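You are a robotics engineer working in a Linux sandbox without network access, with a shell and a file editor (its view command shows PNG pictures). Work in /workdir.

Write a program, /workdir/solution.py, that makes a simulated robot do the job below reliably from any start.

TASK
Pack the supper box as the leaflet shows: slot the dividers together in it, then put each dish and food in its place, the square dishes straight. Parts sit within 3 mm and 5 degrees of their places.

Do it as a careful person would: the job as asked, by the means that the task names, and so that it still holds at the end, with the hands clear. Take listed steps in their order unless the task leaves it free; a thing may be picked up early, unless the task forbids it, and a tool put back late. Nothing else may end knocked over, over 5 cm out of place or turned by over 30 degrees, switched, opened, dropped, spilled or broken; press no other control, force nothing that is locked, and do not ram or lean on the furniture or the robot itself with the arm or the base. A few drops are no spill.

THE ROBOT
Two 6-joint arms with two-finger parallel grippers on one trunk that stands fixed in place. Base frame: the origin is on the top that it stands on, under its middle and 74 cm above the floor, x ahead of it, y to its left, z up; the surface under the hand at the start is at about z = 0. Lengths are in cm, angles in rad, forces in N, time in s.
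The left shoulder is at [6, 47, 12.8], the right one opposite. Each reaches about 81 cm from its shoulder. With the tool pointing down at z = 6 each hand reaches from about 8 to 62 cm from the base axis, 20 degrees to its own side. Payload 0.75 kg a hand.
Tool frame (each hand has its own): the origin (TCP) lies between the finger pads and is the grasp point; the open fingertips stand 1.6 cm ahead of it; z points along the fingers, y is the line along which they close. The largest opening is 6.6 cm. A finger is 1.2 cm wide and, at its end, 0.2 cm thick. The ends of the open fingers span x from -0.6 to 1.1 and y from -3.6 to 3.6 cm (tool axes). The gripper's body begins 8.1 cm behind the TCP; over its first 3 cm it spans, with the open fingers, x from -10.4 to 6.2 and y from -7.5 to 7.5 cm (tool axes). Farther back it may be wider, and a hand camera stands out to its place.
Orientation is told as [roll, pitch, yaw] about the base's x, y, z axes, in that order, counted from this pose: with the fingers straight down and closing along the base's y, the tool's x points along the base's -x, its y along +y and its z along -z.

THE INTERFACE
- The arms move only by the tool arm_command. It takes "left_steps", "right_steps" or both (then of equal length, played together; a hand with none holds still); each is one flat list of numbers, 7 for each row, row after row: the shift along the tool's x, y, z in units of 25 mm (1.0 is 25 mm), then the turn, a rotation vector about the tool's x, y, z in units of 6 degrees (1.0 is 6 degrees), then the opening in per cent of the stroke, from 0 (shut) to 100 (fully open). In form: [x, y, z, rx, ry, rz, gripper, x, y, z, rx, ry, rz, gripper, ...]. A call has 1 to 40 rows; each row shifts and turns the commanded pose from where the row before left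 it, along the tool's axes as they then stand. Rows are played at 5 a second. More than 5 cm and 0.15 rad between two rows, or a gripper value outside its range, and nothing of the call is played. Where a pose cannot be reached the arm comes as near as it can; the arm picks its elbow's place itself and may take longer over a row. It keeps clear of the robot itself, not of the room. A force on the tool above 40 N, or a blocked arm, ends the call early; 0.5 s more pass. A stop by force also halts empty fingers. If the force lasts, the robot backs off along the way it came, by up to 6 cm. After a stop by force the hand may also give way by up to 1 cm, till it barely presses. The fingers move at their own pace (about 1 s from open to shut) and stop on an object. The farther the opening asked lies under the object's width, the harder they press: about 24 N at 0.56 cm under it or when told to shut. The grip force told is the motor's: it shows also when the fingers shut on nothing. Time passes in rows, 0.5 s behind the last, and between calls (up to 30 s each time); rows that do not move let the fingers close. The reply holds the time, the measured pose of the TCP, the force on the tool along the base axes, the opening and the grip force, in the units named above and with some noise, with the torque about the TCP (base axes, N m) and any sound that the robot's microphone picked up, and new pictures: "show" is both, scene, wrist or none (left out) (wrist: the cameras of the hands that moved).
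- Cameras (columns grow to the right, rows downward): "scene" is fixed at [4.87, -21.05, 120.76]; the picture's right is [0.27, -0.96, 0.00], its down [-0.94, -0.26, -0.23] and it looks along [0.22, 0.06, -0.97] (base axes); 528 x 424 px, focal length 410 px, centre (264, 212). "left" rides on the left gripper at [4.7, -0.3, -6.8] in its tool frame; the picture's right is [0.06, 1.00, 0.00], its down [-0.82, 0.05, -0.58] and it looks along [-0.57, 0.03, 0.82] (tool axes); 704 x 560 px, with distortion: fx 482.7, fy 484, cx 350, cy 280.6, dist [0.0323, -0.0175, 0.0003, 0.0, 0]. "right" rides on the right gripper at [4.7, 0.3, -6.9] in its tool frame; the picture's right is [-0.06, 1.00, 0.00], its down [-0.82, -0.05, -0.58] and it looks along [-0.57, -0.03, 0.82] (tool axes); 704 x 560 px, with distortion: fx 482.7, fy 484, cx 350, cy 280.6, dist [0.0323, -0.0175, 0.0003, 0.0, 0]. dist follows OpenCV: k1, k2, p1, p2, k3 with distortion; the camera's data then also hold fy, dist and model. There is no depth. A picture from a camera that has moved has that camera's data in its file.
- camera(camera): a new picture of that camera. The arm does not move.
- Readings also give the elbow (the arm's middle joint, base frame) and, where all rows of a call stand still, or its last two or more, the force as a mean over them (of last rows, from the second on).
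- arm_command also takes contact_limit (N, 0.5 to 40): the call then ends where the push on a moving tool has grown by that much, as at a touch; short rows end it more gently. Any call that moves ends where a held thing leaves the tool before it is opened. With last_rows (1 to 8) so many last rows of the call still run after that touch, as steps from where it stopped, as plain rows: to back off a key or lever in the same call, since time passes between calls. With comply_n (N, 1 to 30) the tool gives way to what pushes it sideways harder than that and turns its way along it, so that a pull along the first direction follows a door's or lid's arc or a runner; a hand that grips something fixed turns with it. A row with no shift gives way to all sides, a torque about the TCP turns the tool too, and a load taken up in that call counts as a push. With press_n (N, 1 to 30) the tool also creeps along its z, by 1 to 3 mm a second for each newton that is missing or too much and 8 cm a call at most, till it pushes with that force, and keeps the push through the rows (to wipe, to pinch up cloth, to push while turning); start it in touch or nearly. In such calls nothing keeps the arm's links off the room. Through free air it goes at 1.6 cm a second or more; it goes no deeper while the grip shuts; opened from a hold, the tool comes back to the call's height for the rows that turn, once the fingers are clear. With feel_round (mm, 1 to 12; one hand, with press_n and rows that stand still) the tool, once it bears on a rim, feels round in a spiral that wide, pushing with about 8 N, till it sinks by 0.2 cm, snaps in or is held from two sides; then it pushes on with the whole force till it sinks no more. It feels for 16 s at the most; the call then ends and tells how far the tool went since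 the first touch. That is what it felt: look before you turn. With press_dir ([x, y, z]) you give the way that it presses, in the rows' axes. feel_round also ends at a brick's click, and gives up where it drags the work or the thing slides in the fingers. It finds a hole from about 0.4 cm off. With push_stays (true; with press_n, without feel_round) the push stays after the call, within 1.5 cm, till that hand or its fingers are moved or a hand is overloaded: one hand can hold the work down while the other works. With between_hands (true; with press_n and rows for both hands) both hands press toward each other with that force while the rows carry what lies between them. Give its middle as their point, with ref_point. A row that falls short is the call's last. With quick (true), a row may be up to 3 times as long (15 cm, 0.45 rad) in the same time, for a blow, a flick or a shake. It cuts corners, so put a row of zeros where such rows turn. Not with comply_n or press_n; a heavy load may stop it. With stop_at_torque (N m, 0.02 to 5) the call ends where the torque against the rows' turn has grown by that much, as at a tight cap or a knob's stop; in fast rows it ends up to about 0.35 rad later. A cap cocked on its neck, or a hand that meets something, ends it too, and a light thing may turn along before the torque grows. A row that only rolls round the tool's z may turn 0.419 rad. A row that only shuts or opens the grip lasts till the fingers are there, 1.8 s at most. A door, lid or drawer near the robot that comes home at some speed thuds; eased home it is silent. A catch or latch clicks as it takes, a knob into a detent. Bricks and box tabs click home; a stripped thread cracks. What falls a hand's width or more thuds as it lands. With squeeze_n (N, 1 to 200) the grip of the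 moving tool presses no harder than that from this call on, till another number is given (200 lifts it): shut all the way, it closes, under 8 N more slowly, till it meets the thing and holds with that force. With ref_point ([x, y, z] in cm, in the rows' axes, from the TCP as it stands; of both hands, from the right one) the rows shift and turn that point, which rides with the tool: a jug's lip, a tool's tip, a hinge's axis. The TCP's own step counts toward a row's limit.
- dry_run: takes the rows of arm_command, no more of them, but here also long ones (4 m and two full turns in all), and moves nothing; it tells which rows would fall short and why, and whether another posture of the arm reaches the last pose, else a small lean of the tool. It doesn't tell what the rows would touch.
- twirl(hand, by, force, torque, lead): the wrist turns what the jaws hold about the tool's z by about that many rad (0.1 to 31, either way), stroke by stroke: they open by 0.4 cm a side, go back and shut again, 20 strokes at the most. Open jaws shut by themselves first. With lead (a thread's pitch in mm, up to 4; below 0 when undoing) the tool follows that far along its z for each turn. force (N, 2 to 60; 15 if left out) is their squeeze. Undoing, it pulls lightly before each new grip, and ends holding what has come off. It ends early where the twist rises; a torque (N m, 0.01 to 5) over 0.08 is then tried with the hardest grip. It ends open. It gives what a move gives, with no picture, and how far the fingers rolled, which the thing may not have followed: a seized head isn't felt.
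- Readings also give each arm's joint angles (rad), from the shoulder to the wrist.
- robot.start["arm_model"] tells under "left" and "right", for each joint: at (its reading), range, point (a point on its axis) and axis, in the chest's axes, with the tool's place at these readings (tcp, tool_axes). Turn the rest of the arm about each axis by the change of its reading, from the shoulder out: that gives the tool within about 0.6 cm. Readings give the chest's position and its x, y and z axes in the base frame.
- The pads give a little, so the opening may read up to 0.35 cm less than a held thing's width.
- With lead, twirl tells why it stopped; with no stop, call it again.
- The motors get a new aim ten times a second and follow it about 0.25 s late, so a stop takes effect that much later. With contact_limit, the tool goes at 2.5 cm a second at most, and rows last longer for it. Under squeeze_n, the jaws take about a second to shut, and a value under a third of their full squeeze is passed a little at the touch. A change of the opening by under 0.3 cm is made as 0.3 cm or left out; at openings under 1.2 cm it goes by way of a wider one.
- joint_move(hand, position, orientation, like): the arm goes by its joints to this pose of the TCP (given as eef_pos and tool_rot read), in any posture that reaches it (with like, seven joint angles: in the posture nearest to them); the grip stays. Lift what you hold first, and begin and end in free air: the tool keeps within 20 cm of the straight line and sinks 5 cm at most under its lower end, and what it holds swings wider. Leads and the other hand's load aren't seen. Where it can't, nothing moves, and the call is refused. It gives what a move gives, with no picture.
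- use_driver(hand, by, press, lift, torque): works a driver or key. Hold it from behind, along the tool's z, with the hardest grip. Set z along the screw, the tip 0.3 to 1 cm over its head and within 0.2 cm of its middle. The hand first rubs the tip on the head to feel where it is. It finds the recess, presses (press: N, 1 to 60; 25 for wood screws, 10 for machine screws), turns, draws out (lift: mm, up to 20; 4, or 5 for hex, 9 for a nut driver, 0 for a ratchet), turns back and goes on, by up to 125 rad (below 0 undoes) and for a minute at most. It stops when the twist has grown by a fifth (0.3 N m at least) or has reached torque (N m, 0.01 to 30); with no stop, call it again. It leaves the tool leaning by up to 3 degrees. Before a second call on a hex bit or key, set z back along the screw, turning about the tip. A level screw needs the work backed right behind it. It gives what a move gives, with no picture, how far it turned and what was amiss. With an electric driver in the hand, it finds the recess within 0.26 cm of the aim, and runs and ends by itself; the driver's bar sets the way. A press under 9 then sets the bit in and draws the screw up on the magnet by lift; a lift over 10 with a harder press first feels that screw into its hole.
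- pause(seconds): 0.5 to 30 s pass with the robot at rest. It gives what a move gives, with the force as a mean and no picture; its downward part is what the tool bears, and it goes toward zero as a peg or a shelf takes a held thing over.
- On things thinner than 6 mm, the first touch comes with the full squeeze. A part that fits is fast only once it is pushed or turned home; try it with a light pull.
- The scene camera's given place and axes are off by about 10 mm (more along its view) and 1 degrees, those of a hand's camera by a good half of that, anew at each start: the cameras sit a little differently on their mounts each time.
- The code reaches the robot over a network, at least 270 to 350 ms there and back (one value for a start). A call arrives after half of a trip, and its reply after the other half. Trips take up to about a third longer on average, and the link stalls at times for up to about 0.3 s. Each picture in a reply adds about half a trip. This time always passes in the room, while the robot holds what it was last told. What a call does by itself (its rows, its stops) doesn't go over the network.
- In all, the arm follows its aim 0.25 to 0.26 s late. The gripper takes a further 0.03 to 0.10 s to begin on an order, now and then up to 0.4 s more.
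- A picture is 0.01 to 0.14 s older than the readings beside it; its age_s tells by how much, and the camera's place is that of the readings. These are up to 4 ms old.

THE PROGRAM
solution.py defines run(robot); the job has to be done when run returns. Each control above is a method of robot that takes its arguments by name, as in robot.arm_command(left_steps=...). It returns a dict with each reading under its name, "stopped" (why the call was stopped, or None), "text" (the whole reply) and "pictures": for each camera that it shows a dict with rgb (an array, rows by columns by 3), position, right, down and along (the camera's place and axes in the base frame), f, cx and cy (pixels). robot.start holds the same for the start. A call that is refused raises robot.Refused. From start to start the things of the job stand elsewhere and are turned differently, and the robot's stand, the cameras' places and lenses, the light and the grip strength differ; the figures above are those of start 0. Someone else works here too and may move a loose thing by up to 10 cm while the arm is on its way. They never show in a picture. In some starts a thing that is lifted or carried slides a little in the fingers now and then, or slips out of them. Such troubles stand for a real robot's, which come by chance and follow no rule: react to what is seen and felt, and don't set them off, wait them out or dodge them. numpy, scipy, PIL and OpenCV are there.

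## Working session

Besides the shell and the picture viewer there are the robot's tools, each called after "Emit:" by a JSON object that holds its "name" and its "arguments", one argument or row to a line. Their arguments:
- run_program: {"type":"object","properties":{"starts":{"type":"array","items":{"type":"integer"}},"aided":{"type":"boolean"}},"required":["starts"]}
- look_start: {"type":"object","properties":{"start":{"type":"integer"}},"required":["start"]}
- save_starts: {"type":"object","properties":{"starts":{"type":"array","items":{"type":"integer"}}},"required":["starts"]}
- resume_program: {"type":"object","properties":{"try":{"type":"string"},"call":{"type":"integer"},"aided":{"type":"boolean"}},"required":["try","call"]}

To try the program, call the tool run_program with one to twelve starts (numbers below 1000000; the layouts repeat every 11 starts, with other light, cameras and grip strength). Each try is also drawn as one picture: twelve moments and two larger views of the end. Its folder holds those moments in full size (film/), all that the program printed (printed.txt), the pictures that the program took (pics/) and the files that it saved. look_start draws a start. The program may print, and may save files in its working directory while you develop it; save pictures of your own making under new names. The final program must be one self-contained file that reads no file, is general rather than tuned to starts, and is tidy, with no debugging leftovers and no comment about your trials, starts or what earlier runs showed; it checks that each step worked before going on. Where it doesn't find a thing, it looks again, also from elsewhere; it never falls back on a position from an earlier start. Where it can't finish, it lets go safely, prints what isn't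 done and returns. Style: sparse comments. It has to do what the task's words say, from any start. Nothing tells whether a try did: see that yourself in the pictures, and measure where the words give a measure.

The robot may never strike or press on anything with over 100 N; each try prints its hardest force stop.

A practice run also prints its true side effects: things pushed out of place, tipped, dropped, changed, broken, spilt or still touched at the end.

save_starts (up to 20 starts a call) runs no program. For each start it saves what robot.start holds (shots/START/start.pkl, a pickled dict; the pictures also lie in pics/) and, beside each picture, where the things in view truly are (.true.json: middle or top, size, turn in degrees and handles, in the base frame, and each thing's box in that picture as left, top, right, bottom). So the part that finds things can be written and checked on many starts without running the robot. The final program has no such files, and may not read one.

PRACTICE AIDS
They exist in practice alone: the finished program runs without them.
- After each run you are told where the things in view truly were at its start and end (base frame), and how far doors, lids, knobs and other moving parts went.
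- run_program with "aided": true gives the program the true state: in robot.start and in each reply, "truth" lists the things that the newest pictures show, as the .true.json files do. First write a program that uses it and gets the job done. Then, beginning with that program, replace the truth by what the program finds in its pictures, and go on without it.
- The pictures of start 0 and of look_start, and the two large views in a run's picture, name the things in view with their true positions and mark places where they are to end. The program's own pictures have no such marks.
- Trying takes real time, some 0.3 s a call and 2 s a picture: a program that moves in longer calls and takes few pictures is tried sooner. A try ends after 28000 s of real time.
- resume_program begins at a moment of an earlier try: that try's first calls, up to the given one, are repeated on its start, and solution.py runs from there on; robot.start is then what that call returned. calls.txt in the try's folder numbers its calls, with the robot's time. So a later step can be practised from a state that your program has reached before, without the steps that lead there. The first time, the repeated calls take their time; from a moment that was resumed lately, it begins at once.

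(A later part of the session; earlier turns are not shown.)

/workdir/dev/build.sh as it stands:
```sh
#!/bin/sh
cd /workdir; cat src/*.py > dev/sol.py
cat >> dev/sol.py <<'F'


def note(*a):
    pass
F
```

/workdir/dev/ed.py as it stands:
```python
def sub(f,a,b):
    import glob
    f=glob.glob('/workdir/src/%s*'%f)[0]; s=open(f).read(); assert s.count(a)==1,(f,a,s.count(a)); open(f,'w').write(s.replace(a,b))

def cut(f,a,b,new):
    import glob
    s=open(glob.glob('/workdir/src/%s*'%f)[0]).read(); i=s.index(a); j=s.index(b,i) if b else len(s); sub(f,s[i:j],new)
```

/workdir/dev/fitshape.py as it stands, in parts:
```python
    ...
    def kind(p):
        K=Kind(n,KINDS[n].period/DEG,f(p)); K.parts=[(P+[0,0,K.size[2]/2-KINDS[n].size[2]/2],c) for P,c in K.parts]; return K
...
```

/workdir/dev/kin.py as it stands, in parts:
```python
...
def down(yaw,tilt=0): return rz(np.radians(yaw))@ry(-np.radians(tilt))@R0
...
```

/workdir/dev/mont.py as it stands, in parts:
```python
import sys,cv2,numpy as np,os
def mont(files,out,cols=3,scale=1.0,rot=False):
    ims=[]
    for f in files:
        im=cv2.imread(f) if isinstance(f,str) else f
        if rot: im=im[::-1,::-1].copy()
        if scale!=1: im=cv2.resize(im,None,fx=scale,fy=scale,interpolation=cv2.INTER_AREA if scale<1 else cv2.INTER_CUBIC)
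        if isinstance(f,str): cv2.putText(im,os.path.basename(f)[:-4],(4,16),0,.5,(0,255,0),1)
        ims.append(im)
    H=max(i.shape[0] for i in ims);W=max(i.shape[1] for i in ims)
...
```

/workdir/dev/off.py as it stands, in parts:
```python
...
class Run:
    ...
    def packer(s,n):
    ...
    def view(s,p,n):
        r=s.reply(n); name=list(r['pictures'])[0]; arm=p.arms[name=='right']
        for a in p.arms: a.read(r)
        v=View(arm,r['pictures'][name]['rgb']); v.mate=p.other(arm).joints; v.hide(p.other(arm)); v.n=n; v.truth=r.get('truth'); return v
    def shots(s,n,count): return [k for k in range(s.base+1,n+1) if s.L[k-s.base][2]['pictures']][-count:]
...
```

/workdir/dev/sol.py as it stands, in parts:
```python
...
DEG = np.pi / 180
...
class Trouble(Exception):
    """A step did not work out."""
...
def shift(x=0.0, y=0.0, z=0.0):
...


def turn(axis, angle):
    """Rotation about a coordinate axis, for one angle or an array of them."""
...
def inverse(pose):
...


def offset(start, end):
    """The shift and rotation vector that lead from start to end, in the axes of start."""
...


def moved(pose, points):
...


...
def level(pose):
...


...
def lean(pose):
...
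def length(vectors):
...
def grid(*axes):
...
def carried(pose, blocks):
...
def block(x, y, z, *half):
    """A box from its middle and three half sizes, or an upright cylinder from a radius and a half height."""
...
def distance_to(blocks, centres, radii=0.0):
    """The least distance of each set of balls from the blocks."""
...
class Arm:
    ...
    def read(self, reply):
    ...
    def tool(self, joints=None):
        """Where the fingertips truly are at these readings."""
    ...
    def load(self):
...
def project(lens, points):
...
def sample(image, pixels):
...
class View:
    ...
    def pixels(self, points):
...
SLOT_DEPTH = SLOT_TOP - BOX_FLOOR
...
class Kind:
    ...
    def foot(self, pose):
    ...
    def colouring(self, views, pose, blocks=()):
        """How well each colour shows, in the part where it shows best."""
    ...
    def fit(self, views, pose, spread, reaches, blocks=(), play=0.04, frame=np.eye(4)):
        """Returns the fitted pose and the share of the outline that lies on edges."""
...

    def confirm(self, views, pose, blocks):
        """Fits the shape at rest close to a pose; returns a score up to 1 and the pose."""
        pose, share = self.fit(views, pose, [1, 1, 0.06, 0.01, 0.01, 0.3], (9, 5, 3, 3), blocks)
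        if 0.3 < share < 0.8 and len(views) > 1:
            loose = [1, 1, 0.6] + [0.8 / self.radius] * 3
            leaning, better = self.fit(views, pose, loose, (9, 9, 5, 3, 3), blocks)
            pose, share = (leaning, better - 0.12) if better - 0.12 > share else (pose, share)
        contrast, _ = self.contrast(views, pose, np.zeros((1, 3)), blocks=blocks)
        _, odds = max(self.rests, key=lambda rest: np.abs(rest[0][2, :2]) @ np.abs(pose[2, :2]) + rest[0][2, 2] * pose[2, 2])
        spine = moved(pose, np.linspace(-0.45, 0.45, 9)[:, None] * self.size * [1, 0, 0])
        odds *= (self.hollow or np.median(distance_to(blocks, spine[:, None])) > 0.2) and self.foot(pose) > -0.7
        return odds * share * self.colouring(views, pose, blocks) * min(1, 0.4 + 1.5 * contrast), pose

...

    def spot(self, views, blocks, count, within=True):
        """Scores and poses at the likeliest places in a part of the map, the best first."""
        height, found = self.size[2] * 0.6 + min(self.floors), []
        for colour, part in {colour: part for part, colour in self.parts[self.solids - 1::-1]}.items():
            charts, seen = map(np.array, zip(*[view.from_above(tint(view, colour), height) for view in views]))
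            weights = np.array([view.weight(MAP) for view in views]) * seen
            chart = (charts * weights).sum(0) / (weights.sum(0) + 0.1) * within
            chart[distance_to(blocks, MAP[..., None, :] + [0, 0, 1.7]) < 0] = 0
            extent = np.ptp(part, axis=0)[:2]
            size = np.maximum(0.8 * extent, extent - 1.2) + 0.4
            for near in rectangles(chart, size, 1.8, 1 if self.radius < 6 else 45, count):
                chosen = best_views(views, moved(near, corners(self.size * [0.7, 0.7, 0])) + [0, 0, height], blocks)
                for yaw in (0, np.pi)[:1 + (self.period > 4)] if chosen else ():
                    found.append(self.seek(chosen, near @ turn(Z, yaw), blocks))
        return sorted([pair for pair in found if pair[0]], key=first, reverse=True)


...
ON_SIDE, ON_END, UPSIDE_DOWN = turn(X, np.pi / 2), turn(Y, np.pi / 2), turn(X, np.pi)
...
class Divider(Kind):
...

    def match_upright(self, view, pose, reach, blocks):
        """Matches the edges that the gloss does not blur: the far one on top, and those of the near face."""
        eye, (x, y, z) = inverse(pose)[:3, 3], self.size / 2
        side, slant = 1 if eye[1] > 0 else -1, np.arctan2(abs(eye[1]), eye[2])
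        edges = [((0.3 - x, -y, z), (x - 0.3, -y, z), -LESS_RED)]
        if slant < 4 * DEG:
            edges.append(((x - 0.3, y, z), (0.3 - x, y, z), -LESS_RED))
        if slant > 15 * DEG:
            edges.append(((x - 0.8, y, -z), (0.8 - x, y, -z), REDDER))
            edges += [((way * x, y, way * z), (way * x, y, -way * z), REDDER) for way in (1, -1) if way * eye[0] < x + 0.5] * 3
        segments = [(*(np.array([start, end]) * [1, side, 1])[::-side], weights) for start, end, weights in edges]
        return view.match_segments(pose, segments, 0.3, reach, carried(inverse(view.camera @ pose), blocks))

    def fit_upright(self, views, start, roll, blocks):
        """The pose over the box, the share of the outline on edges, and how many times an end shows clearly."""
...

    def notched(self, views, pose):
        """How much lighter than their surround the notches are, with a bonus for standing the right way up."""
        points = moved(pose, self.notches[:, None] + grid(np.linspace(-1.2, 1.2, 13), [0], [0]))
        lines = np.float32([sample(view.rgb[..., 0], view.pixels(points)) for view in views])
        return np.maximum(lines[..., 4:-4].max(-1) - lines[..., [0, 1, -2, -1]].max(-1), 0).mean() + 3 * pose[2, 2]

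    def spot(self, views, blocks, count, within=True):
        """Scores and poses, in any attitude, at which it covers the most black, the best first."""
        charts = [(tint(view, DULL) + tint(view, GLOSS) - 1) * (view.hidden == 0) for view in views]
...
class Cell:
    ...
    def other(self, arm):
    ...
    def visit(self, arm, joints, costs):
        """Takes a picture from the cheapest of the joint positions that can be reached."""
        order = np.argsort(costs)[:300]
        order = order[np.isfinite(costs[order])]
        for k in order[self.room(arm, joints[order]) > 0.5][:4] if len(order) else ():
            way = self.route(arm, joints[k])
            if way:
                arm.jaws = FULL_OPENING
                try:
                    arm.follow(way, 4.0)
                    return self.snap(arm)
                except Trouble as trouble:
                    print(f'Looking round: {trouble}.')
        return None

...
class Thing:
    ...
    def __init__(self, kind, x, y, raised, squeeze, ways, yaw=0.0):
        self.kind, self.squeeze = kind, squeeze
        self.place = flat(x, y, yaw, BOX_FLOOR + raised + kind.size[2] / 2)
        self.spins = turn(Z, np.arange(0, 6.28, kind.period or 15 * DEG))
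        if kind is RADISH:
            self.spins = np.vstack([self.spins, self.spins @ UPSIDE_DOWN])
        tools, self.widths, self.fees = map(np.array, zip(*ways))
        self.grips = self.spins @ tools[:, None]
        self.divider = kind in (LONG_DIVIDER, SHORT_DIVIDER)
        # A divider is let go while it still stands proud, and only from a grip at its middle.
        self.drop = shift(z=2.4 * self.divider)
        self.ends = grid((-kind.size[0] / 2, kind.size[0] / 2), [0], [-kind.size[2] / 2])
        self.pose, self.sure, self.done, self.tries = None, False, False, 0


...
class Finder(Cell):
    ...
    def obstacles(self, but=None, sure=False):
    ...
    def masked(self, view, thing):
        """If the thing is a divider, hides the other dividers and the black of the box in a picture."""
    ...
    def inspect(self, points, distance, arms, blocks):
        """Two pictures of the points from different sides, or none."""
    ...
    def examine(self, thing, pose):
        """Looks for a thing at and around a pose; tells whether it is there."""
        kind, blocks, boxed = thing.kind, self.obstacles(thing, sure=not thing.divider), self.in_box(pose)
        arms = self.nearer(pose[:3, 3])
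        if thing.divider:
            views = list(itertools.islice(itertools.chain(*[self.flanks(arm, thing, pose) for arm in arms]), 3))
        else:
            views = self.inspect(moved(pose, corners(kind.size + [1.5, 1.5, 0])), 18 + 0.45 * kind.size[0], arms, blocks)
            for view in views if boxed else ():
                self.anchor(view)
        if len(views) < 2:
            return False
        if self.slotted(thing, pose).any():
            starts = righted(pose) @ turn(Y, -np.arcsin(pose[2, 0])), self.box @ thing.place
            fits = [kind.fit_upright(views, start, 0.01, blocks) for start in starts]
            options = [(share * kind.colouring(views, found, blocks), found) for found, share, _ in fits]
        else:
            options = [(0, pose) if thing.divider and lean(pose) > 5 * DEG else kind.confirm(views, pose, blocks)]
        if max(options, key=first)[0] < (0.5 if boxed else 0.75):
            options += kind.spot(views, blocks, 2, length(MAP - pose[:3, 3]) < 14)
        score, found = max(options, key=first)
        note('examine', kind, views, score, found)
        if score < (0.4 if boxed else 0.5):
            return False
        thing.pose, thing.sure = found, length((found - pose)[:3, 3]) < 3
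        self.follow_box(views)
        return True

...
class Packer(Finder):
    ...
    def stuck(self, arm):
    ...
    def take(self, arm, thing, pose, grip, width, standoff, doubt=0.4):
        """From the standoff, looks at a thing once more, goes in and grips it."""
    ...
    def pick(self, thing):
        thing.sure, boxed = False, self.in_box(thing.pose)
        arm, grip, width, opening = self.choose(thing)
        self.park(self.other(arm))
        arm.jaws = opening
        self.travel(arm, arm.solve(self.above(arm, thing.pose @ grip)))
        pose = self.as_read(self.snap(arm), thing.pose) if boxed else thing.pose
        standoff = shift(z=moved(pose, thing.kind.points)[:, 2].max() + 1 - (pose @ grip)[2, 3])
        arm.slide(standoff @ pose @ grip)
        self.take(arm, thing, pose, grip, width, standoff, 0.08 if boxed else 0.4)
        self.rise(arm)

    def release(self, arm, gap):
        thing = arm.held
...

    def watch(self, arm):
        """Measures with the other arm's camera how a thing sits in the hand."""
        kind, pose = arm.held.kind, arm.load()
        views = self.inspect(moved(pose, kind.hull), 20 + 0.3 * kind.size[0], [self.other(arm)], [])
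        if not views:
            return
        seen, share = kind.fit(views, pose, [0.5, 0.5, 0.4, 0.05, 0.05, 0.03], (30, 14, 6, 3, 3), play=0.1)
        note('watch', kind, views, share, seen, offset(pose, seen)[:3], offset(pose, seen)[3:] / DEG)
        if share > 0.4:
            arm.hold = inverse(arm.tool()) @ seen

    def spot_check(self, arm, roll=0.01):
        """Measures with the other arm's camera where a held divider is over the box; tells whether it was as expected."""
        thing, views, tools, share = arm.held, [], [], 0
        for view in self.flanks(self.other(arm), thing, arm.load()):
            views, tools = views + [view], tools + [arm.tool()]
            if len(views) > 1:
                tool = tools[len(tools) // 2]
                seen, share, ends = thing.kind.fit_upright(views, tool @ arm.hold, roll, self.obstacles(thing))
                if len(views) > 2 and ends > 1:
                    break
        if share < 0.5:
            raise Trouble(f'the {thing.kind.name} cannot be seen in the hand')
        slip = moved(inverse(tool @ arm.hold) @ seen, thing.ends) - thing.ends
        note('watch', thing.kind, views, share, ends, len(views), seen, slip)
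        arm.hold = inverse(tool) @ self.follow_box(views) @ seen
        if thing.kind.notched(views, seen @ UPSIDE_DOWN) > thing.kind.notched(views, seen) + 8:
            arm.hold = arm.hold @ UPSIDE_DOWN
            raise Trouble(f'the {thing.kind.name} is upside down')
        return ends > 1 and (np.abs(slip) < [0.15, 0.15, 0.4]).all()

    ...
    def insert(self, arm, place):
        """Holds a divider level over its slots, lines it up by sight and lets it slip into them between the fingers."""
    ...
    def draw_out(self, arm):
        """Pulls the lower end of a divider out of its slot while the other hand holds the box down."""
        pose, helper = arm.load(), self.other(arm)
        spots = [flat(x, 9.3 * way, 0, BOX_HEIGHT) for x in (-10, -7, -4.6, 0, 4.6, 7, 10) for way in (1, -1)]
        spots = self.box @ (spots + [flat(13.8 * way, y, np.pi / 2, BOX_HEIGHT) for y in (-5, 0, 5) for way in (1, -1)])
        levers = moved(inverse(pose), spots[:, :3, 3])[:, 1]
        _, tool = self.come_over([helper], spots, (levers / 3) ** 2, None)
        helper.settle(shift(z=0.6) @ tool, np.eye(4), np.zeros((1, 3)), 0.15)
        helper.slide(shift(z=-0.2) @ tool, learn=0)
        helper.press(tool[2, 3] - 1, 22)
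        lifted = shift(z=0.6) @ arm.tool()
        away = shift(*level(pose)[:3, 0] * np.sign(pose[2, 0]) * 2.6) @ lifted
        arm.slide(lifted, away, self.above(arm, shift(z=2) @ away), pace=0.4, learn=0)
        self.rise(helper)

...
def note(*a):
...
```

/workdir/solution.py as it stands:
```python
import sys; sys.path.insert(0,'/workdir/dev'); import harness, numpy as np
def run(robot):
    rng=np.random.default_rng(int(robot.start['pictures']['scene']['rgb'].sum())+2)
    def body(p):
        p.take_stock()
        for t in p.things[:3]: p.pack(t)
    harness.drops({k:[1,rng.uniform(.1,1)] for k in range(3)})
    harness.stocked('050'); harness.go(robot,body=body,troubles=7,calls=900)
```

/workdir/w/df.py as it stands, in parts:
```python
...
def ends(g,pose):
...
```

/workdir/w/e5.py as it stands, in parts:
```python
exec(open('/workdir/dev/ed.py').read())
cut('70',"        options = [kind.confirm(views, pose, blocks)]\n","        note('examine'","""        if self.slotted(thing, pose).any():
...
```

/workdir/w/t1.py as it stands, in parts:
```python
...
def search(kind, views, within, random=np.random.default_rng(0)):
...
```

```bash
cd /workdir && cat dev/ed.py && cp -r src w/src_052 && python3 - <<'E'
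exec(open('/workdir/dev/ed.py').read())
sub('70',"""            fits = [kind.fit_upright(views, start, 0.01, blocks) for start in starts]
            options = [(share * kind.colouring(views, found, blocks), found) for found, share, _ in fits]
""","""            rails = carried(starts[1], [block(along, 0, 0, 0.7, 0.9, SLOT_DEPTH / 2) for along in thing.ends[:, 0]])
            fits = [kind.fit_upright(views, start, 0.01, blocks + rails) for start in starts]
            options = [(1.3 * share * kind.colouring(views, found, blocks), found) for found, share, _ in fits]
""")
sub('50',"""        spine = moved(pose, np.linspace(-0.45, 0.45, 9)[:, None] * self.size * [1, 0, 0])
        odds *= (self.hollow or np.median(distance_to(blocks, spine[:, None])) > 0.2) and self.foot(pose) > -0.7
""","""        odds *= self.has_room(pose, blocks) and self.foot(pose) > -0.7
""")
sub('50',"""    def confirm(self, views, pose, blocks):
""","""    def has_room(self, pose, blocks):
        spine = moved(pose, np.linspace(-0.45, 0.45, 9)[:, None] * self.size * [1, 0, 0])
        return self.hollow or np.median(distance_to(blocks, spine[:, None])) > 0.2

    def confirm(self, views, pose, blocks):
""")
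sub('50',"""    def match_upright(self, view, pose, reach, blocks):
""","""    def has_room(self, pose, blocks):
        \"\"\"It may sink between the slats of the rack.\"\"\"
        return super().has_room(shift(z=0.9) @ pose, blocks)

    def match_upright(self, view, pose, reach, blocks):
""")
E
sh dev/build.sh; cat > w/t.py <<'E'
exec(open('/workdir/dev/off.py').read())
from multiprocessing import Pool
import re
def parts(kind,views,pose):
    points = moved(pose, kind.notches[:, None] + grid(np.linspace(-1.2, 1.2, 13), [0], [0]))
    lines = np.float32([sample(view.rgb[..., 0], view.pixels(points)) for view in views])
    m,e=lines[..., 4:-4],lines[..., [0, 1, -2, -1]]
    return np.maximum(m.max(-1) - e.max(-1), 0).mean(), np.maximum(e.min(-1)-m.min(-1),0).mean()
def one(d):
    R=Run(os.path.basename(d)); log=open(d+'/log.txt').read().splitlines(); out=[]
    for l in log:
        w=l.split()
        if w[3]=='examine' and 'divider' in l and 'TRUE' in l:
            m=re.search(r'(\S+) <(\S+) (\S+) (\S+) y(\S+) t(\S+)> TRUE d\[(.*)\] y\S+ t(\d+)',l); sc,x,y,z,yaw,t=map(float,m.groups()[:6]); tt=int(m[8])
            if t<20 or sc<0.5: continue
            n=int(w[0]); ks=[k for k in R.cks if k>=n]
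            if not ks: continue
            p=R.packer(ks[0]); th=[th for th in p.things[:3] if th.pose is not None and length(th.pose[:3,3]-[x,y,z])<.4]
            if not th: continue
            th=th[0]; V=[R.view(p,k) for k in R.shots(n,3)]
            pose,_=th.kind.fit([p.masked(v,th) for v in V],th.pose,[.3,.3,.3,.01,.01,.01],(9,5,3),p.obstacles(th))
            out.append('%s %d %s t%d true %d  as is %s  flipped %s'%(d[-11:],n,th.kind.name[:5],t,tt,np.round(parts(th.kind,V,pose),1),np.round(parts(th.kind,V,pose@UPSIDE_DOWN),1)))
    return out
with Pool(2) as P:
    for o in P.map(one,sorted(glob.glob('/workdir/runs/052_*'))):
        if o: print(*o,sep='\n')
E
python3 w/t.py
```

```text
def sub(f,a,b):
    import glob
    f=glob.glob('/workdir/src/%s*'%f)[0]; s=open(f).read(); assert s.count(a)==1,(f,a,s.count(a)); open(f,'w').write(s.replace(a,b))

def cut(f,a,b,new):
    import glob
    s=open(glob.glob('/workdir/src/%s*'%f)[0]).read(); i=s.index(a); j=s.index(b,i) if b else len(s); sub(f,s[i:j],new)
052_start66 26 long  t23 true 9  as is [28.4  9.2]  flipped [6.6 1.4]
052_start66 121 short t89 true 90  as is [48.4 11.8]  flipped [0.2 0.3]
052_start66 127 short t89 true 90  as is [65.6  2.7]  flipped [0.2 0.2]
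052_start66 246 short t89 true 90  as is [57.9 11.1]  flipped [0.3 0.1]
052_start66 264 short t89 true 90  as is [21.6 44. ]  flipped [0. 0.]
052_start66 270 short t90 true 90  as is [51.6  2.9]  flipped [0.1 2.6]
052_start67 118 short t89 true 90  as is [4.9 6.2]  flipped [0.7 0.6]
052_start67 245 short t89 true 90  as is [11.2 15.7]  flipped [0.6 0.6]
052_start67 263 short t89 true 90  as is [ 1.4 23.7]  flipped [0.4 0.6]
052_start67 269 short t83 true 90  as is [ 3.6 13.1]  flipped [0.  0.3]
052_start68 25 long  t90 true 90  as is [30.9  7.6]  flipped [0.2 0.1]
052_start68 145 short t89 true 90  as is [18.1 26. ]  flipped [0.6 0.2]
052_start68 151 short t88 true 90  as is [ 9.3 34.8]  flipped [1.3 0.2]
052_start68 277 short t88 true 90  as is [15.6 44.9]  flipped [0.3 0.1]
052_start68 318 short t92 true 90  as is [ 2.9 22. ]  flipped [0. 3.]
052_start68 325 short t89 true 90  as is [46.8 13.8]  flipped [0.  1.6]
052_start69 262 long  t57 true 58  as is [ 3.1 37.4]  flipped [0.4 2.9]
052_start70 25 long  t89 true 90  as is [34.2 16.4]  flipped [0.3 0.3]
052_start70 31 long  t89 true 90  as is [17.9 12.5]  flipped [0.2 4.1]
052_start70 151 short t90 true 90  as is [ 4.6 57.6]  flipped [1.  0.9]
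052_start70 252 short t159 true 0  as is [5.6 1.6]  flipped [0.2 0.3]
052_start70 260 short t85 true 90  as is [9.6 9.8]  flipped [0.4 2.4]
052_start70 489 short t87 true 87  as is [15.6 24.8]  flipped [0.7 0.6]
052_start71 28 long  t92 true 91  as is [16.9 20.1]  flipped [0.2 0.2]
052_start71 146 short t91 true 90  as is [50.6 12.8]  flipped [0.4 0. ]
052_start71 152 short t90 true 90  as is [51.4 59.4]  flipped [ 0.4 15.3]
052_start71 322 short t90 true 90  as is [57.8 11.6]  flipped [0.9 1.4]
052_start71 340 short t100 true 100  as is [43.  10.1]  flipped [0.1 4.8]
052_start72 34 long  t90 true 90  as is [ 0.9 59.6]  flipped [0.4 0.4]
052_start72 40 long  t91 true 90  as is [ 7.9 53.4]  flipped [0.7 0.6]
052_start72 182 short t87 true 89  as is [ 3.  24.9]  flipped [0.9 0. ]
052_start72 303 short t88 true 89  as is [ 8.4 13.8]  flipped [0.4 0. ]
052_start72 322 short t87 true 92  as is [0.4 3.8]  flipped [ 2.1 26.9]
052_start73 26 long  t90 true 90  as is [ 6.9 11.1]  flipped [0.3 0.7]
052_start73 32 long  t90 true 90  as is [16.2  3.5]  flipped [0.4 0.1]
052_start73 155 short t90 true 90  as is [23.9 39.1]  flipped [ 0.  17.2]
052_start73 161 short t90 true 90  as is [30.4 21. ]  flipped [0.1 2.9]
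052_start73 504 short t89 true 90  as is [31.1  5.3]  flipped [0.1 1.3]
052_start73 522 short t90 true 90  as is [29.6 13.7]  flipped [0.6 0. ]
052_start74 25 long  t77 true 79  as is [12.2 18.1]  flipped [0.2 0.2]
052_start74 31 long  t78 true 79  as is [ 3.1 22.5]  flipped [0.2 0.1]
052_start74 213 short t92 true 90  as is [10.   4.3]  flipped [0.3 0. ]
052_start74 219 short t91 true 90  as is [18.2  8.3]  flipped [0.3 0.1]
052_start74 328 short t91 true 90  as is [27.2  3.4]  flipped [0.1 0.2]
052_start75 25 long  t90 true 90  as is [40.9  8.1]  flipped [0.4 0.7]
052_start75 31 long  t90 true 90  as is [30.1 22.5]  flipped [0.2 0.2]
052_start75 276 short t90 true 90  as is [51.   2.3]  flipped [0.3 0.9]
052_start75 282 short t89 true 90  as is [40.8 32.4]  flipped [0.2 0.6]
052_start76 27 long  t97 true 96  as is [30.6 16.9]  flipped [0.2 0.3]
052_start76 33 long  t96 true 96  as is [32.2 23.9]  flipped [0.4 0.1]
052_start76 176 short t90 true 90  as is [52.3  6.3]  flipped [2.4 4.3]
052_start76 182 short t90 true 90  as is [48.7 24.3]  flipped [0.  0.3]
052_start76 302 short t90 true 90  as is [80.6  5.3]  flipped [0.2 1.2]
052_start76 320 short t88 true 90  as is [29.  18.3]  flipped [ 0.6 17.7]
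052_start76 326 short t89 true 90  as is [32.4 14.4]  flipped [0.  0.1]
```

```bash
cd /workdir && python3 - <<'E'
exec(open('/workdir/dev/ed.py').read())
cut('50','    def notched(self, views, pose):','    def spot(self, views, blocks, count, within=True):\n        """Scores and poses, in any','''    def notched(self, views, pose):
        """How much the notches stand out from their surround, with a bonus for standing the right way up."""
        points = moved(pose, self.notches[:, None] + grid(np.linspace(-1.2, 1.2, 13), [0], [0]))
        lines = np.float32([sample(view.rgb[..., 0], view.pixels(points)) for view in views])
        lines = np.array([lines, -lines])
        return np.maximum(lines[..., 4:-4].max(-1) - lines[..., [0, 1, -2, -1]].max(-1), 0).mean() + 1.5 * pose[2, 2]

''')
cut('80','    def watch(self, arm):','    def spot_check','''    def watch(self, arm):
        """Measures with the other arm's camera how a thing sits in the hand, in which it may have swung."""
        kind, pose = arm.held.kind, arm.load()
        views = self.inspect(moved(pose, kind.hull), 20 + 0.3 * kind.size[0], [self.other(arm)], [])
        for swing in sorted(range(-120, 121, 6), key=abs) if views else ():
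            start = arm.tool() @ turn(Y, swing * DEG) @ arm.hold
            seen, share = kind.fit(views, start, [0.5, 0.5, 0.4, 0.05, 0.05, 0.03], (30, 14, 6, 3, 3), play=0.1)
            if share > (0.6 if swing else 0.4):
                note('watch', kind, views, share, swing, seen, offset(pose, seen)[:3], offset(pose, seen)[3:] / DEG)
                if arm.held.divider and kind.notched(views, seen @ UPSIDE_DOWN) > kind.notched(views, seen) + 10:
                    seen = seen @ UPSIDE_DOWN
                arm.hold = inverse(arm.tool()) @ seen
                if length(offset(pose, seen)[3:]) > 12 * DEG:
                    raise Trouble(f'the {kind.name} has turned in the hand')
                return

''')
sub('80',"""        if thing.kind.notched(views, seen @ UPSIDE_DOWN) > thing.kind.notched(views, seen) + 8:
            arm.hold = arm.hold @ UPSIDE_DOWN
            raise Trouble(f'the {thing.kind.name} is upside down')
""","")
sub('80',"""        self.take(arm, thing, pose, grip, width, standoff, 0.08 if boxed else 0.4)
""","""        self.take(arm, thing, pose, grip, width, standoff, 0.08 if boxed else 0.4)
        if boxed and thing.divider and not self.stuck(arm):
            self.draw_out(arm)
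""")
sub('80','''"""Pulls the lower end of a divider out of its slot while the other hand holds the box down."""''','''"""Lifts a divider, lower end out of its slot, while the other hand holds the box down."""''')
sub('80',"levers = moved(inverse(pose), spots[:, :3, 3])[:, 1]","levers = moved(inverse(level(pose)), spots[:, :3, 3])[:, 1]")
sub('80',"np.sign(pose[2, 0]) * 2.6) @ lifted","np.sign(pose[2, 0]) * 2.6 * self.stuck(arm)) @ lifted")
E
sh dev/build.sh; cat > w/t.py <<'E'
exec(open('/workdir/dev/off.py').read())
import re
for d in sorted(glob.glob('/workdir/runs/052_*')):
    R=Run(os.path.basename(d)); log=open(d+'/log.txt').read().splitlines()
    for l in log:
        w=l.split()
        if w[3]=='watch' and 'divider' in l:
            n=int(w[0]); p=R.packer(n)
            if '<' in w[7]:
                V=[R.view(p,k) for k in R.shots(n,2)]; arm=[a for a in p.arms if a.held][0]; kind=arm.held.kind
                p.inspect=lambda *a:V; got=[]; sol.note=lambda *a:got.append(a); t0=time.time()
                try: p.watch(arm); msg=''
                except Trouble as e: msg=e
                print(d[-2:],n,kind.name,got and '%.2f %d'%got[0][3:5],'%.0f'%(lean(arm.load())/DEG),w[-1],'%.1f %.1f'%(kind.notched(V,arm.load()),kind.notched(V,arm.load()@UPSIDE_DOWN)),msg,'%.1fs'%(time.time()-t0))
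E
python3 w/t.py
```

```text
66 149 short divider 0.97 0 8 t6 18.7 -1.0  0.1s
66 286 short divider 0.96 0 45 t45 70.1 -0.4  0.0s
67 288 short divider 0.96 0 42 t43 3.4 -0.9  0.1s
68 41 long divider 0.93 0 38 t38 8.8 4.0  0.0s
68 296 short divider 0.90 0 46 t46 20.0 -0.8  0.0s
68 342 short divider 0.95 0 25 t25 12.7 0.9  0.0s
68 363 short divider 0.93 0 9 t9 48.1 -1.5  0.0s
69 281 long divider 0.97 0 34 t34 48.3 2.3  0.0s
70 50 long divider 0.95 0 28 t28 35.6 8.3  0.0s
70 277 short divider 0.95 0 37 t37 30.2 -0.8  0.0s
70 508 short divider 0.95 36 39 t39 10.0 -0.9 the short divider has turned in the hand 0.3s
70 522 short divider 0.87 42 29 t29 46.2 -1.1 the short divider has turned in the hand 0.4s
70 536 short divider 0.91 42 21 t21 38.2 -1.0 the short divider has turned in the hand 0.4s
70 550 short divider 0.72 42 40 t40 37.4 -0.6 the short divider has turned in the hand 0.4s
70 564 short divider 0.99 42 30 t30 46.6 -1.0 the short divider has turned in the hand 0.4s
71 47 long divider 0.96 0 39 t39 25.4 2.5  0.0s
71 358 short divider 0.97 0 38 t38 3.9 0.1  0.1s
72 58 long divider 0.96 0 40 t40 39.2 0.4  0.0s
72 206 short divider 0.97 0 11 t11 20.0 -1.3  0.0s
72 339 short divider 0.93 0 141 t141 50.0 11.3 the short divider has turned in the hand 0.0s
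72 475 short divider 0.99 0 78 t78 22.1 -0.2 the short divider has turned in the hand 0.0s
73 49 long divider 0.74 0 31 t35 33.2 5.4 the long divider has turned in the hand 0.0s
73 538 short divider 0.74 0 43 t39 29.2 -0.5  0.1s
74 50 long divider 0.83 0 36 t36 31.6 1.3  0.0s
75 47 long divider 0.78 0 32 t29 19.5 9.8  0.0s
75 298 short divider 0.95 0 36 t36 59.6 -0.6  0.0s
76 50 long divider 0.97 0 27 t28 43.7 1.7  0.0s
76 204 short divider 0.98 0 11 t10 53.6 -1.3  0.0s
76 342 short divider 0.98 0 34 t33 57.3 -0.5  0.1s
```

```bash
cd /workdir && python3 - <<'E'
exec(open('/workdir/dev/ed.py').read())
sub('80',"""            except Trouble as trouble:
                print(f'Packing the""","""            except (Trouble, ValueError) as trouble:
                print(f'Packing the""")
sub('70',"""        # A divider is let go while it still stands proud, and only from a grip at its middle.
""","""        # A divider is let go while it still stands proud.
""")
E
cat > dev/final.sh <<'E'
#!/bin/sh
cd /workdir; cat src/*.py | grep -vE '^\s*note\(' > solution.py; python3 -m py_compile solution.py && grep -c '' solution.py; grep -n 'note' solution.py
E
sh dev/build.sh; sh dev/final.sh; awk 'length>130' solution.py | wc -l; python3 -c "import pyflakes" 
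```

```text
1886
1324:        """Calibrates, then notes where everything seems to be."""
0Traceback (most recent call last):
  File "<string>", line 1, in <module>
    import pyflakes
ModuleNotFoundError: No module named 'pyflakes'
```

Emit:
{"name": "run_program", "arguments": {
  "starts": [77],
  "aided": false
}}

```text
start 77: the program ran to its end; ended at 1912 s after 799 calls; force stops 0; side effects: none; picture: runs/053_start77/film.png
truly, at the start (base frame, cm): lacquer supper box middle [37.7, -15.2, 2.2], turned -67.0 degrees; long divider middle [43.3, 18.2, 2.4], turned -99.0 degrees; short divider middle [34.5, 19.6, 2.4], turned -99.0 degrees; short divider middle [38.9, 18.9, 2.4], turned -99.0 degrees; little blue bowl middle [11.2, 3.5, 1.3], turned -157.0 degrees; square white dish middle [3.3, 16.6, 0.9], turned 41.0 degrees; square green dish middle [17.5, 17.6, 0.9], turned -172.0 degrees; simmered radish round middle [49.9, -35.9, 1.6], turned -104.0 degrees; grilled salmon piece middle [47.9, -42.1, 1.2], turned 10.0 degrees; rolled omelette slice middle [29.3, -63.6, 1.2], turned 1.0 degrees; moulded rice cake middle [20.5, -58.0, 1.9], turned 84.0 degrees; lidded soy pot middle [35.1, -45.0, 3.7], turned 158.0 degrees; pink bean sweet middle [42.5, -61.2, 1.6], turned -164.0 degrees; food board middle [32.4, -46.0, 0.6], turned -90.0 degrees; pickled plums jar middle [68.9, 44.0, 4.3], turned -78.0 degrees; rice seasoning jar middle [67.7, 35.0, 4.8], turned -96.0 degrees
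truly, at the end (base frame, cm): lacquer supper box middle [37.6, -15.0, 2.2], turned -67.0 degrees; long divider middle [37.6, -15.0, 2.4], turned -67.0 degrees; short divider middle [35.9, -10.8, 2.4], turned -157.0 degrees; short divider middle [39.4, -19.2, 2.4], turned 23.0 degrees; little blue bowl middle [36.9, -25.2, 1.9], turned 4.0 degrees; square white dish middle [33.4, -16.7, 1.5], turned -157.0 degrees; square green dish middle [29.8, -8.2, 1.5], turned -68.0 degrees; simmered radish round middle [37.0, -25.2, 2.7], turned 170.0 degrees; grilled salmon piece middle [33.4, -16.8, 2.3], turned 112.0 degrees; rolled omelette slice middle [29.8, -8.2, 2.3], turned 112.0 degrees; moulded rice cake middle [45.5, -21.6, 2.5], turned -56.0 degrees; lidded soy pot middle [41.9, -13.1, 3.1], turned -90.0 degrees; pink bean sweet middle [38.4, -4.6, 2.2], turned -106.0 degrees; food board middle [32.4, -46.0, 0.6], turned -90.0 degrees; divider rack middle [39.1, 18.9, 0.8], turned -99.0 degrees
Packing the blue bowl: the blue bowl was not where it had been.
The supper box is packed.
```

View /workdir/runs/053_start77/film.png

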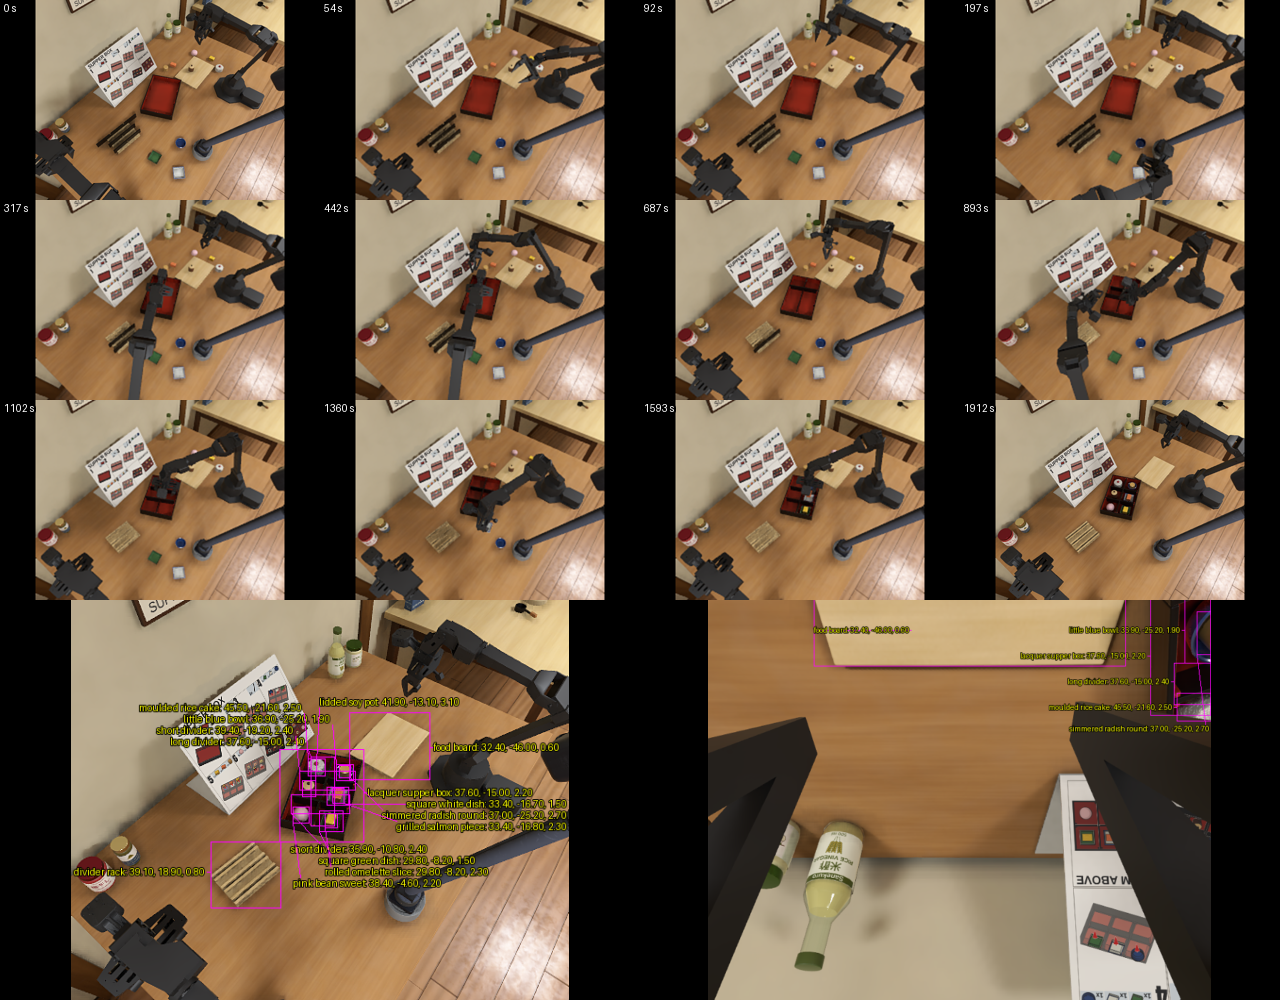

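```bash
cd /workdir && cat dev/score.py; for d in runs/050_*; do python3 - $d <<'E'
import sys; sys.path.insert(0,'/workdir/dev')
from rec import load
d=sys.argv[1]; L=load(d+'/rec.pkl'); T={}
for r in L:
    for t in r[2].get('truth') or []: T[t['name']]=t
b=T['lacquer supper box']; print(d[-2:],int(d[-2:])%11,b['centre'],b['yaw'],[l for l in open(d+'/log.txt') if 'calibrated' in l][-1].split()[4:9], 'green',T['square green dish']['centre'], {k:v for k,v in b.items() if k not in('name','centre','yaw')} if d.endswith('66') else '')
E
done; ls runs/053_start77/film; ls shots | head -30
```

```text
import sys,glob,pickle,numpy as np
sys.path.insert(0,'/workdir/dev')
from rec import load
P={'square green dish':(9.2,4.65,1.5),'square white dish':(0,4.65,1.5),'little blue bowl':(-9.2,4.65,1.85),'rolled omelette slice':(9.2,4.65,2.33),'grilled salmon piece':(0,4.65,2.27),'simmered radish round':(-9.2,4.65,2.67),'pink bean sweet':(9.2,-4.65,2.15),'lidded soy pot':(0,-4.65,3.06),'moulded rice cake':(-9.2,-4.65,2.5)}
def score(T):
    B=T['lacquer supper box']; best=None
    for flip in (0,180):
        a=np.radians(B['yaw']+flip); R=np.array([[np.cos(a),np.sin(a)],[-np.sin(a),np.cos(a)]])
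        E=[np.hypot(*(R@(np.subtract(T[k]['centre'],B['centre'])[:2])-p[:2])) if k in T else np.nan for k,p in P.items()]
        if best is None or np.nansum(E)<np.nansum(best): best=E
    Y=[(T[k]['yaw']-B['yaw']+45)%90-45 for k in list(P)[:2]+list(P)[3:5] if k in T]
    return ' '.join('%2.0f'%(100*e) for e in best)+' | yaw '+' '.join('%2.0f'%y for y in Y)+' | dz %.1f'%max(abs(T[k]['centre'][2]-p[2]) for k,p in P.items() if k in T)+' tilt '+' '.join(str(T[k].get('tilt')) for k in P if k in T)
if __name__=='__main__':
    for d in sorted(glob.glob('/workdir/runs/%s_*'%sys.argv[1])):
        T={}
        for r in load(d+'/rec.pkl'):
            for t in r[2].get('truth') or []: T[t['name']]=t
        print(d[-7:],score(T))
66 0 [37.7, -14.9, 2.2] -67.0 ['<37.48', '-15.08', '0.00', 'y113.2', 't0.0>'] green [29.8, -8.2, 1.5] {'size': [28.2, 19.2, 4.4], 'tilt': 0, 'foot_top_z': [0.0, 4.4]}
67 1 [41.9, 1.4, 2.2] 91.0 ['<42.45', '1.43', '0.00', 'y91.1', 't0.0>'] green [37.1, 10.4, 1.5] 
68 2 [26.3, -14.4, 2.2] 177.0 ['<26.67', '-14.23', '0.00', 'y-2.9', 't0.0>'] green [35.7, -10.3, 1.5] 
69 3 [26.9, -14.1, 2.2] 161.0 ['<27.14', '-13.80', '0.00', 'y161.5', 't0.0>'] green [16.6, -15.6, 1.5] 
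70 4 [27.0, -10.2, 2.2] 160.0 ['<26.67', '-10.21', '0.00', 'y-20.0', 't0.0>'] green [16.9, -11.5, 1.5] 
71 5 [30.0, -14.3, 2.2] -84.0 ['<29.99', '-14.15', '0.00', 'y-83.5', 't0.0>'] green [24.4, -5.7, 1.5] 
72 6 [35.4, -6.3, 2.2] -82.0 ['<34.93', '-6.28', '0.00', 'y97.9', 't0.0>'] green [29.5, 2.2, 1.5] 
73 7 [27.9, -10.1, 2.2] 74.0 ['<27.65', '-10.02', '0.00', 'y74.5', 't0.0>'] green [25.8, 0.1, 1.5] 
74 8 [23.1, 7.1, 2.2] -7.0 ['<23.33', '7.17', '0.00', 'y173.5', 't0.0>'] green [32.8, 10.7, 1.5] 
75 9 [38.1, 1.9, 2.2] -177.0 ['<37.89', '2.46', '0.00', 'y3.5', 't0.0>'] green [47.0, 7.1, 1.5] 
76 10 [31.4, -14.4, 2.2] -32.0 ['<31.80', '-14.71', '0.00', 'y147.7', 't0.0>'] green [21.2, -13.4, 1.5] 
00_0s.png
01_54s.png
02_92s.png
03_197s.png
04_317s.png
05_442s.png
06_687s.png
07_893s.png
08_1102s.png
09_1360s.png
10_1593s.png
11_1912s.png
0
1
10
11
12
13
14
15
16
17
18
19
2
3
4
5
6
7
8
9
```

```bash
cd /workdir && cat > w/t.py <<'E'
exec(open('/workdir/dev/off.py').read())
ims=[]
for d in sorted(glob.glob('/workdir/runs/050_*')):
    R=Run(os.path.basename(d)); p=R.packer(R.cks[0]); F=p.furniture[0][0]@shift(z=2)
    u,v=np.meshgrid(np.linspace(0,21.5,430),np.linspace(0,-15,300)); P=moved(F,np.dstack([u,v,0*u]))
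    best=(0,None)
    for n in R.shots(len(R.L)-1,999)[::1]:
        r=R.L[n][2]; name=list(r['pictures'])[0]; arm=p.arms[name=='right']; arm.read(r); cam=arm.tool()@arm.mount
        q=moved(inverse(cam),P[::30,::30]); px=project(arm.lens,q); ok=((px>0)&(px<[704,470])).all(-1).mean()*(q[...,2].min()>5)
        e=cam[:3,3]-P[150,215]; w=ok**4*(e@F[:3,2])/length(e)**3
        if w>best[0]: best=(w,n)
    V=R.view(p,best[1]); im=sample(V.rgb,V.pixels(P))[...,::-1].copy(); cv2.putText(im,d[-2:],(4,16),0,.6,(0,0,255),2); ims.append(im)
mont(ims,'/workdir/w/a.jpg',4)
E
python3 w/t.py
```

```text
(no output)
```

View /workdir/w/a.jpg

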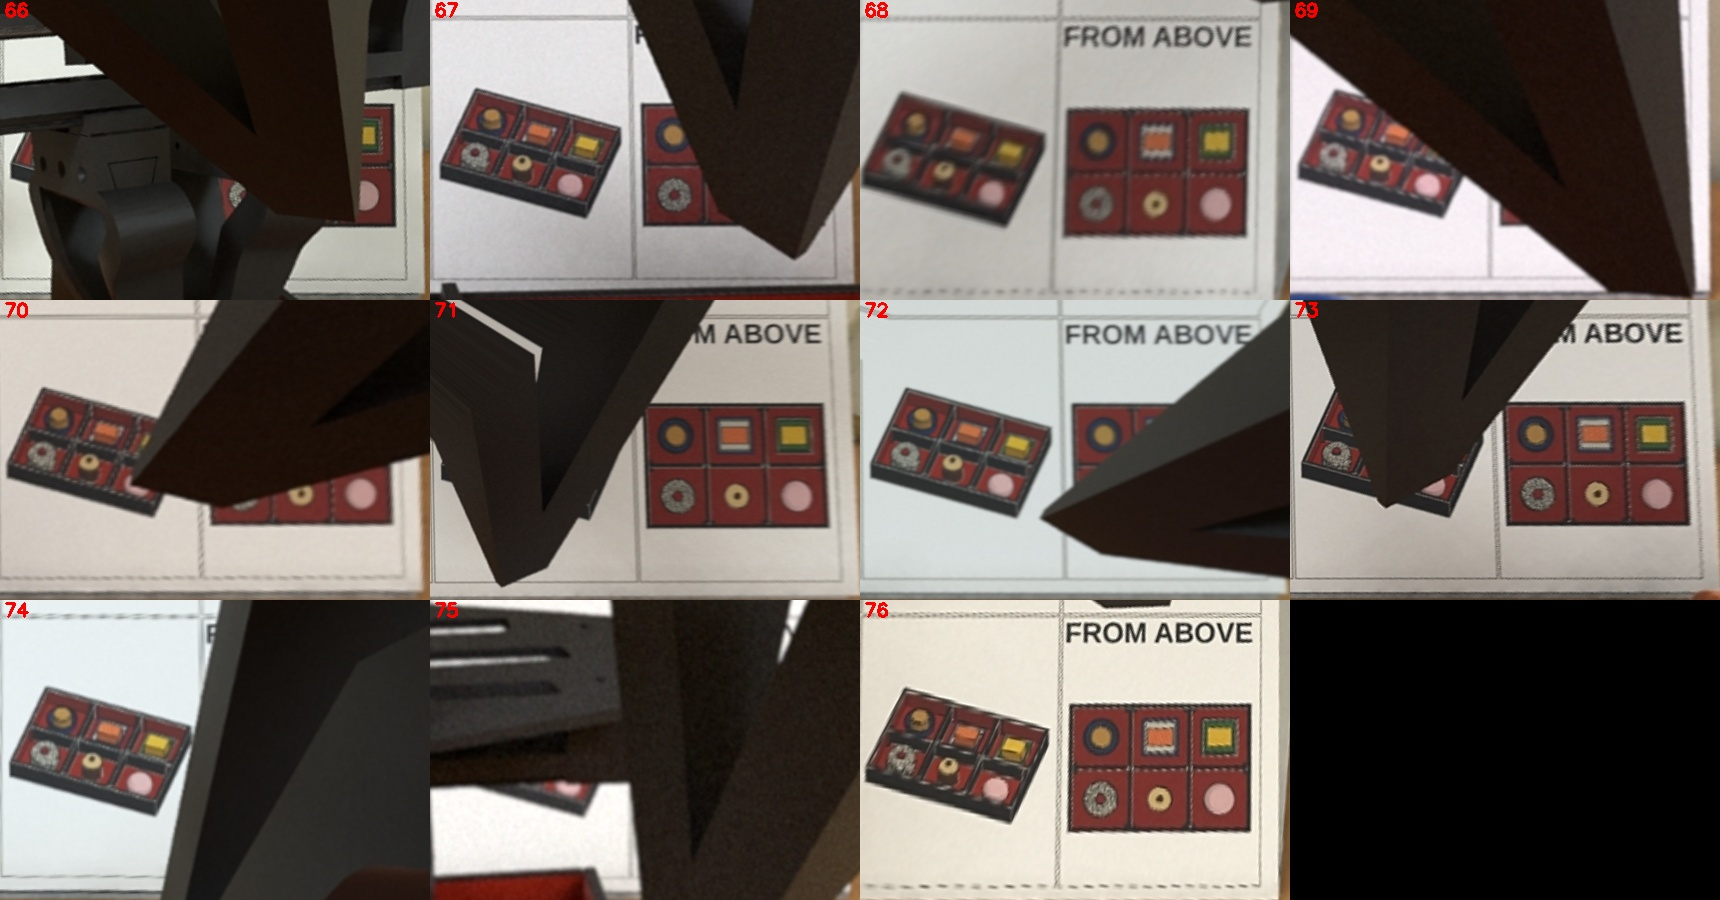

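```bash
cd /workdir && cp solution.py w/solution_053.py && cat > dev/full.py <<'E'
import sys; sys.path.insert(0,'/workdir/dev'); import harness
def run(robot): harness.go(robot,troubles=14)
E
cp dev/full.py solution.py
```

```text
(no output)
```

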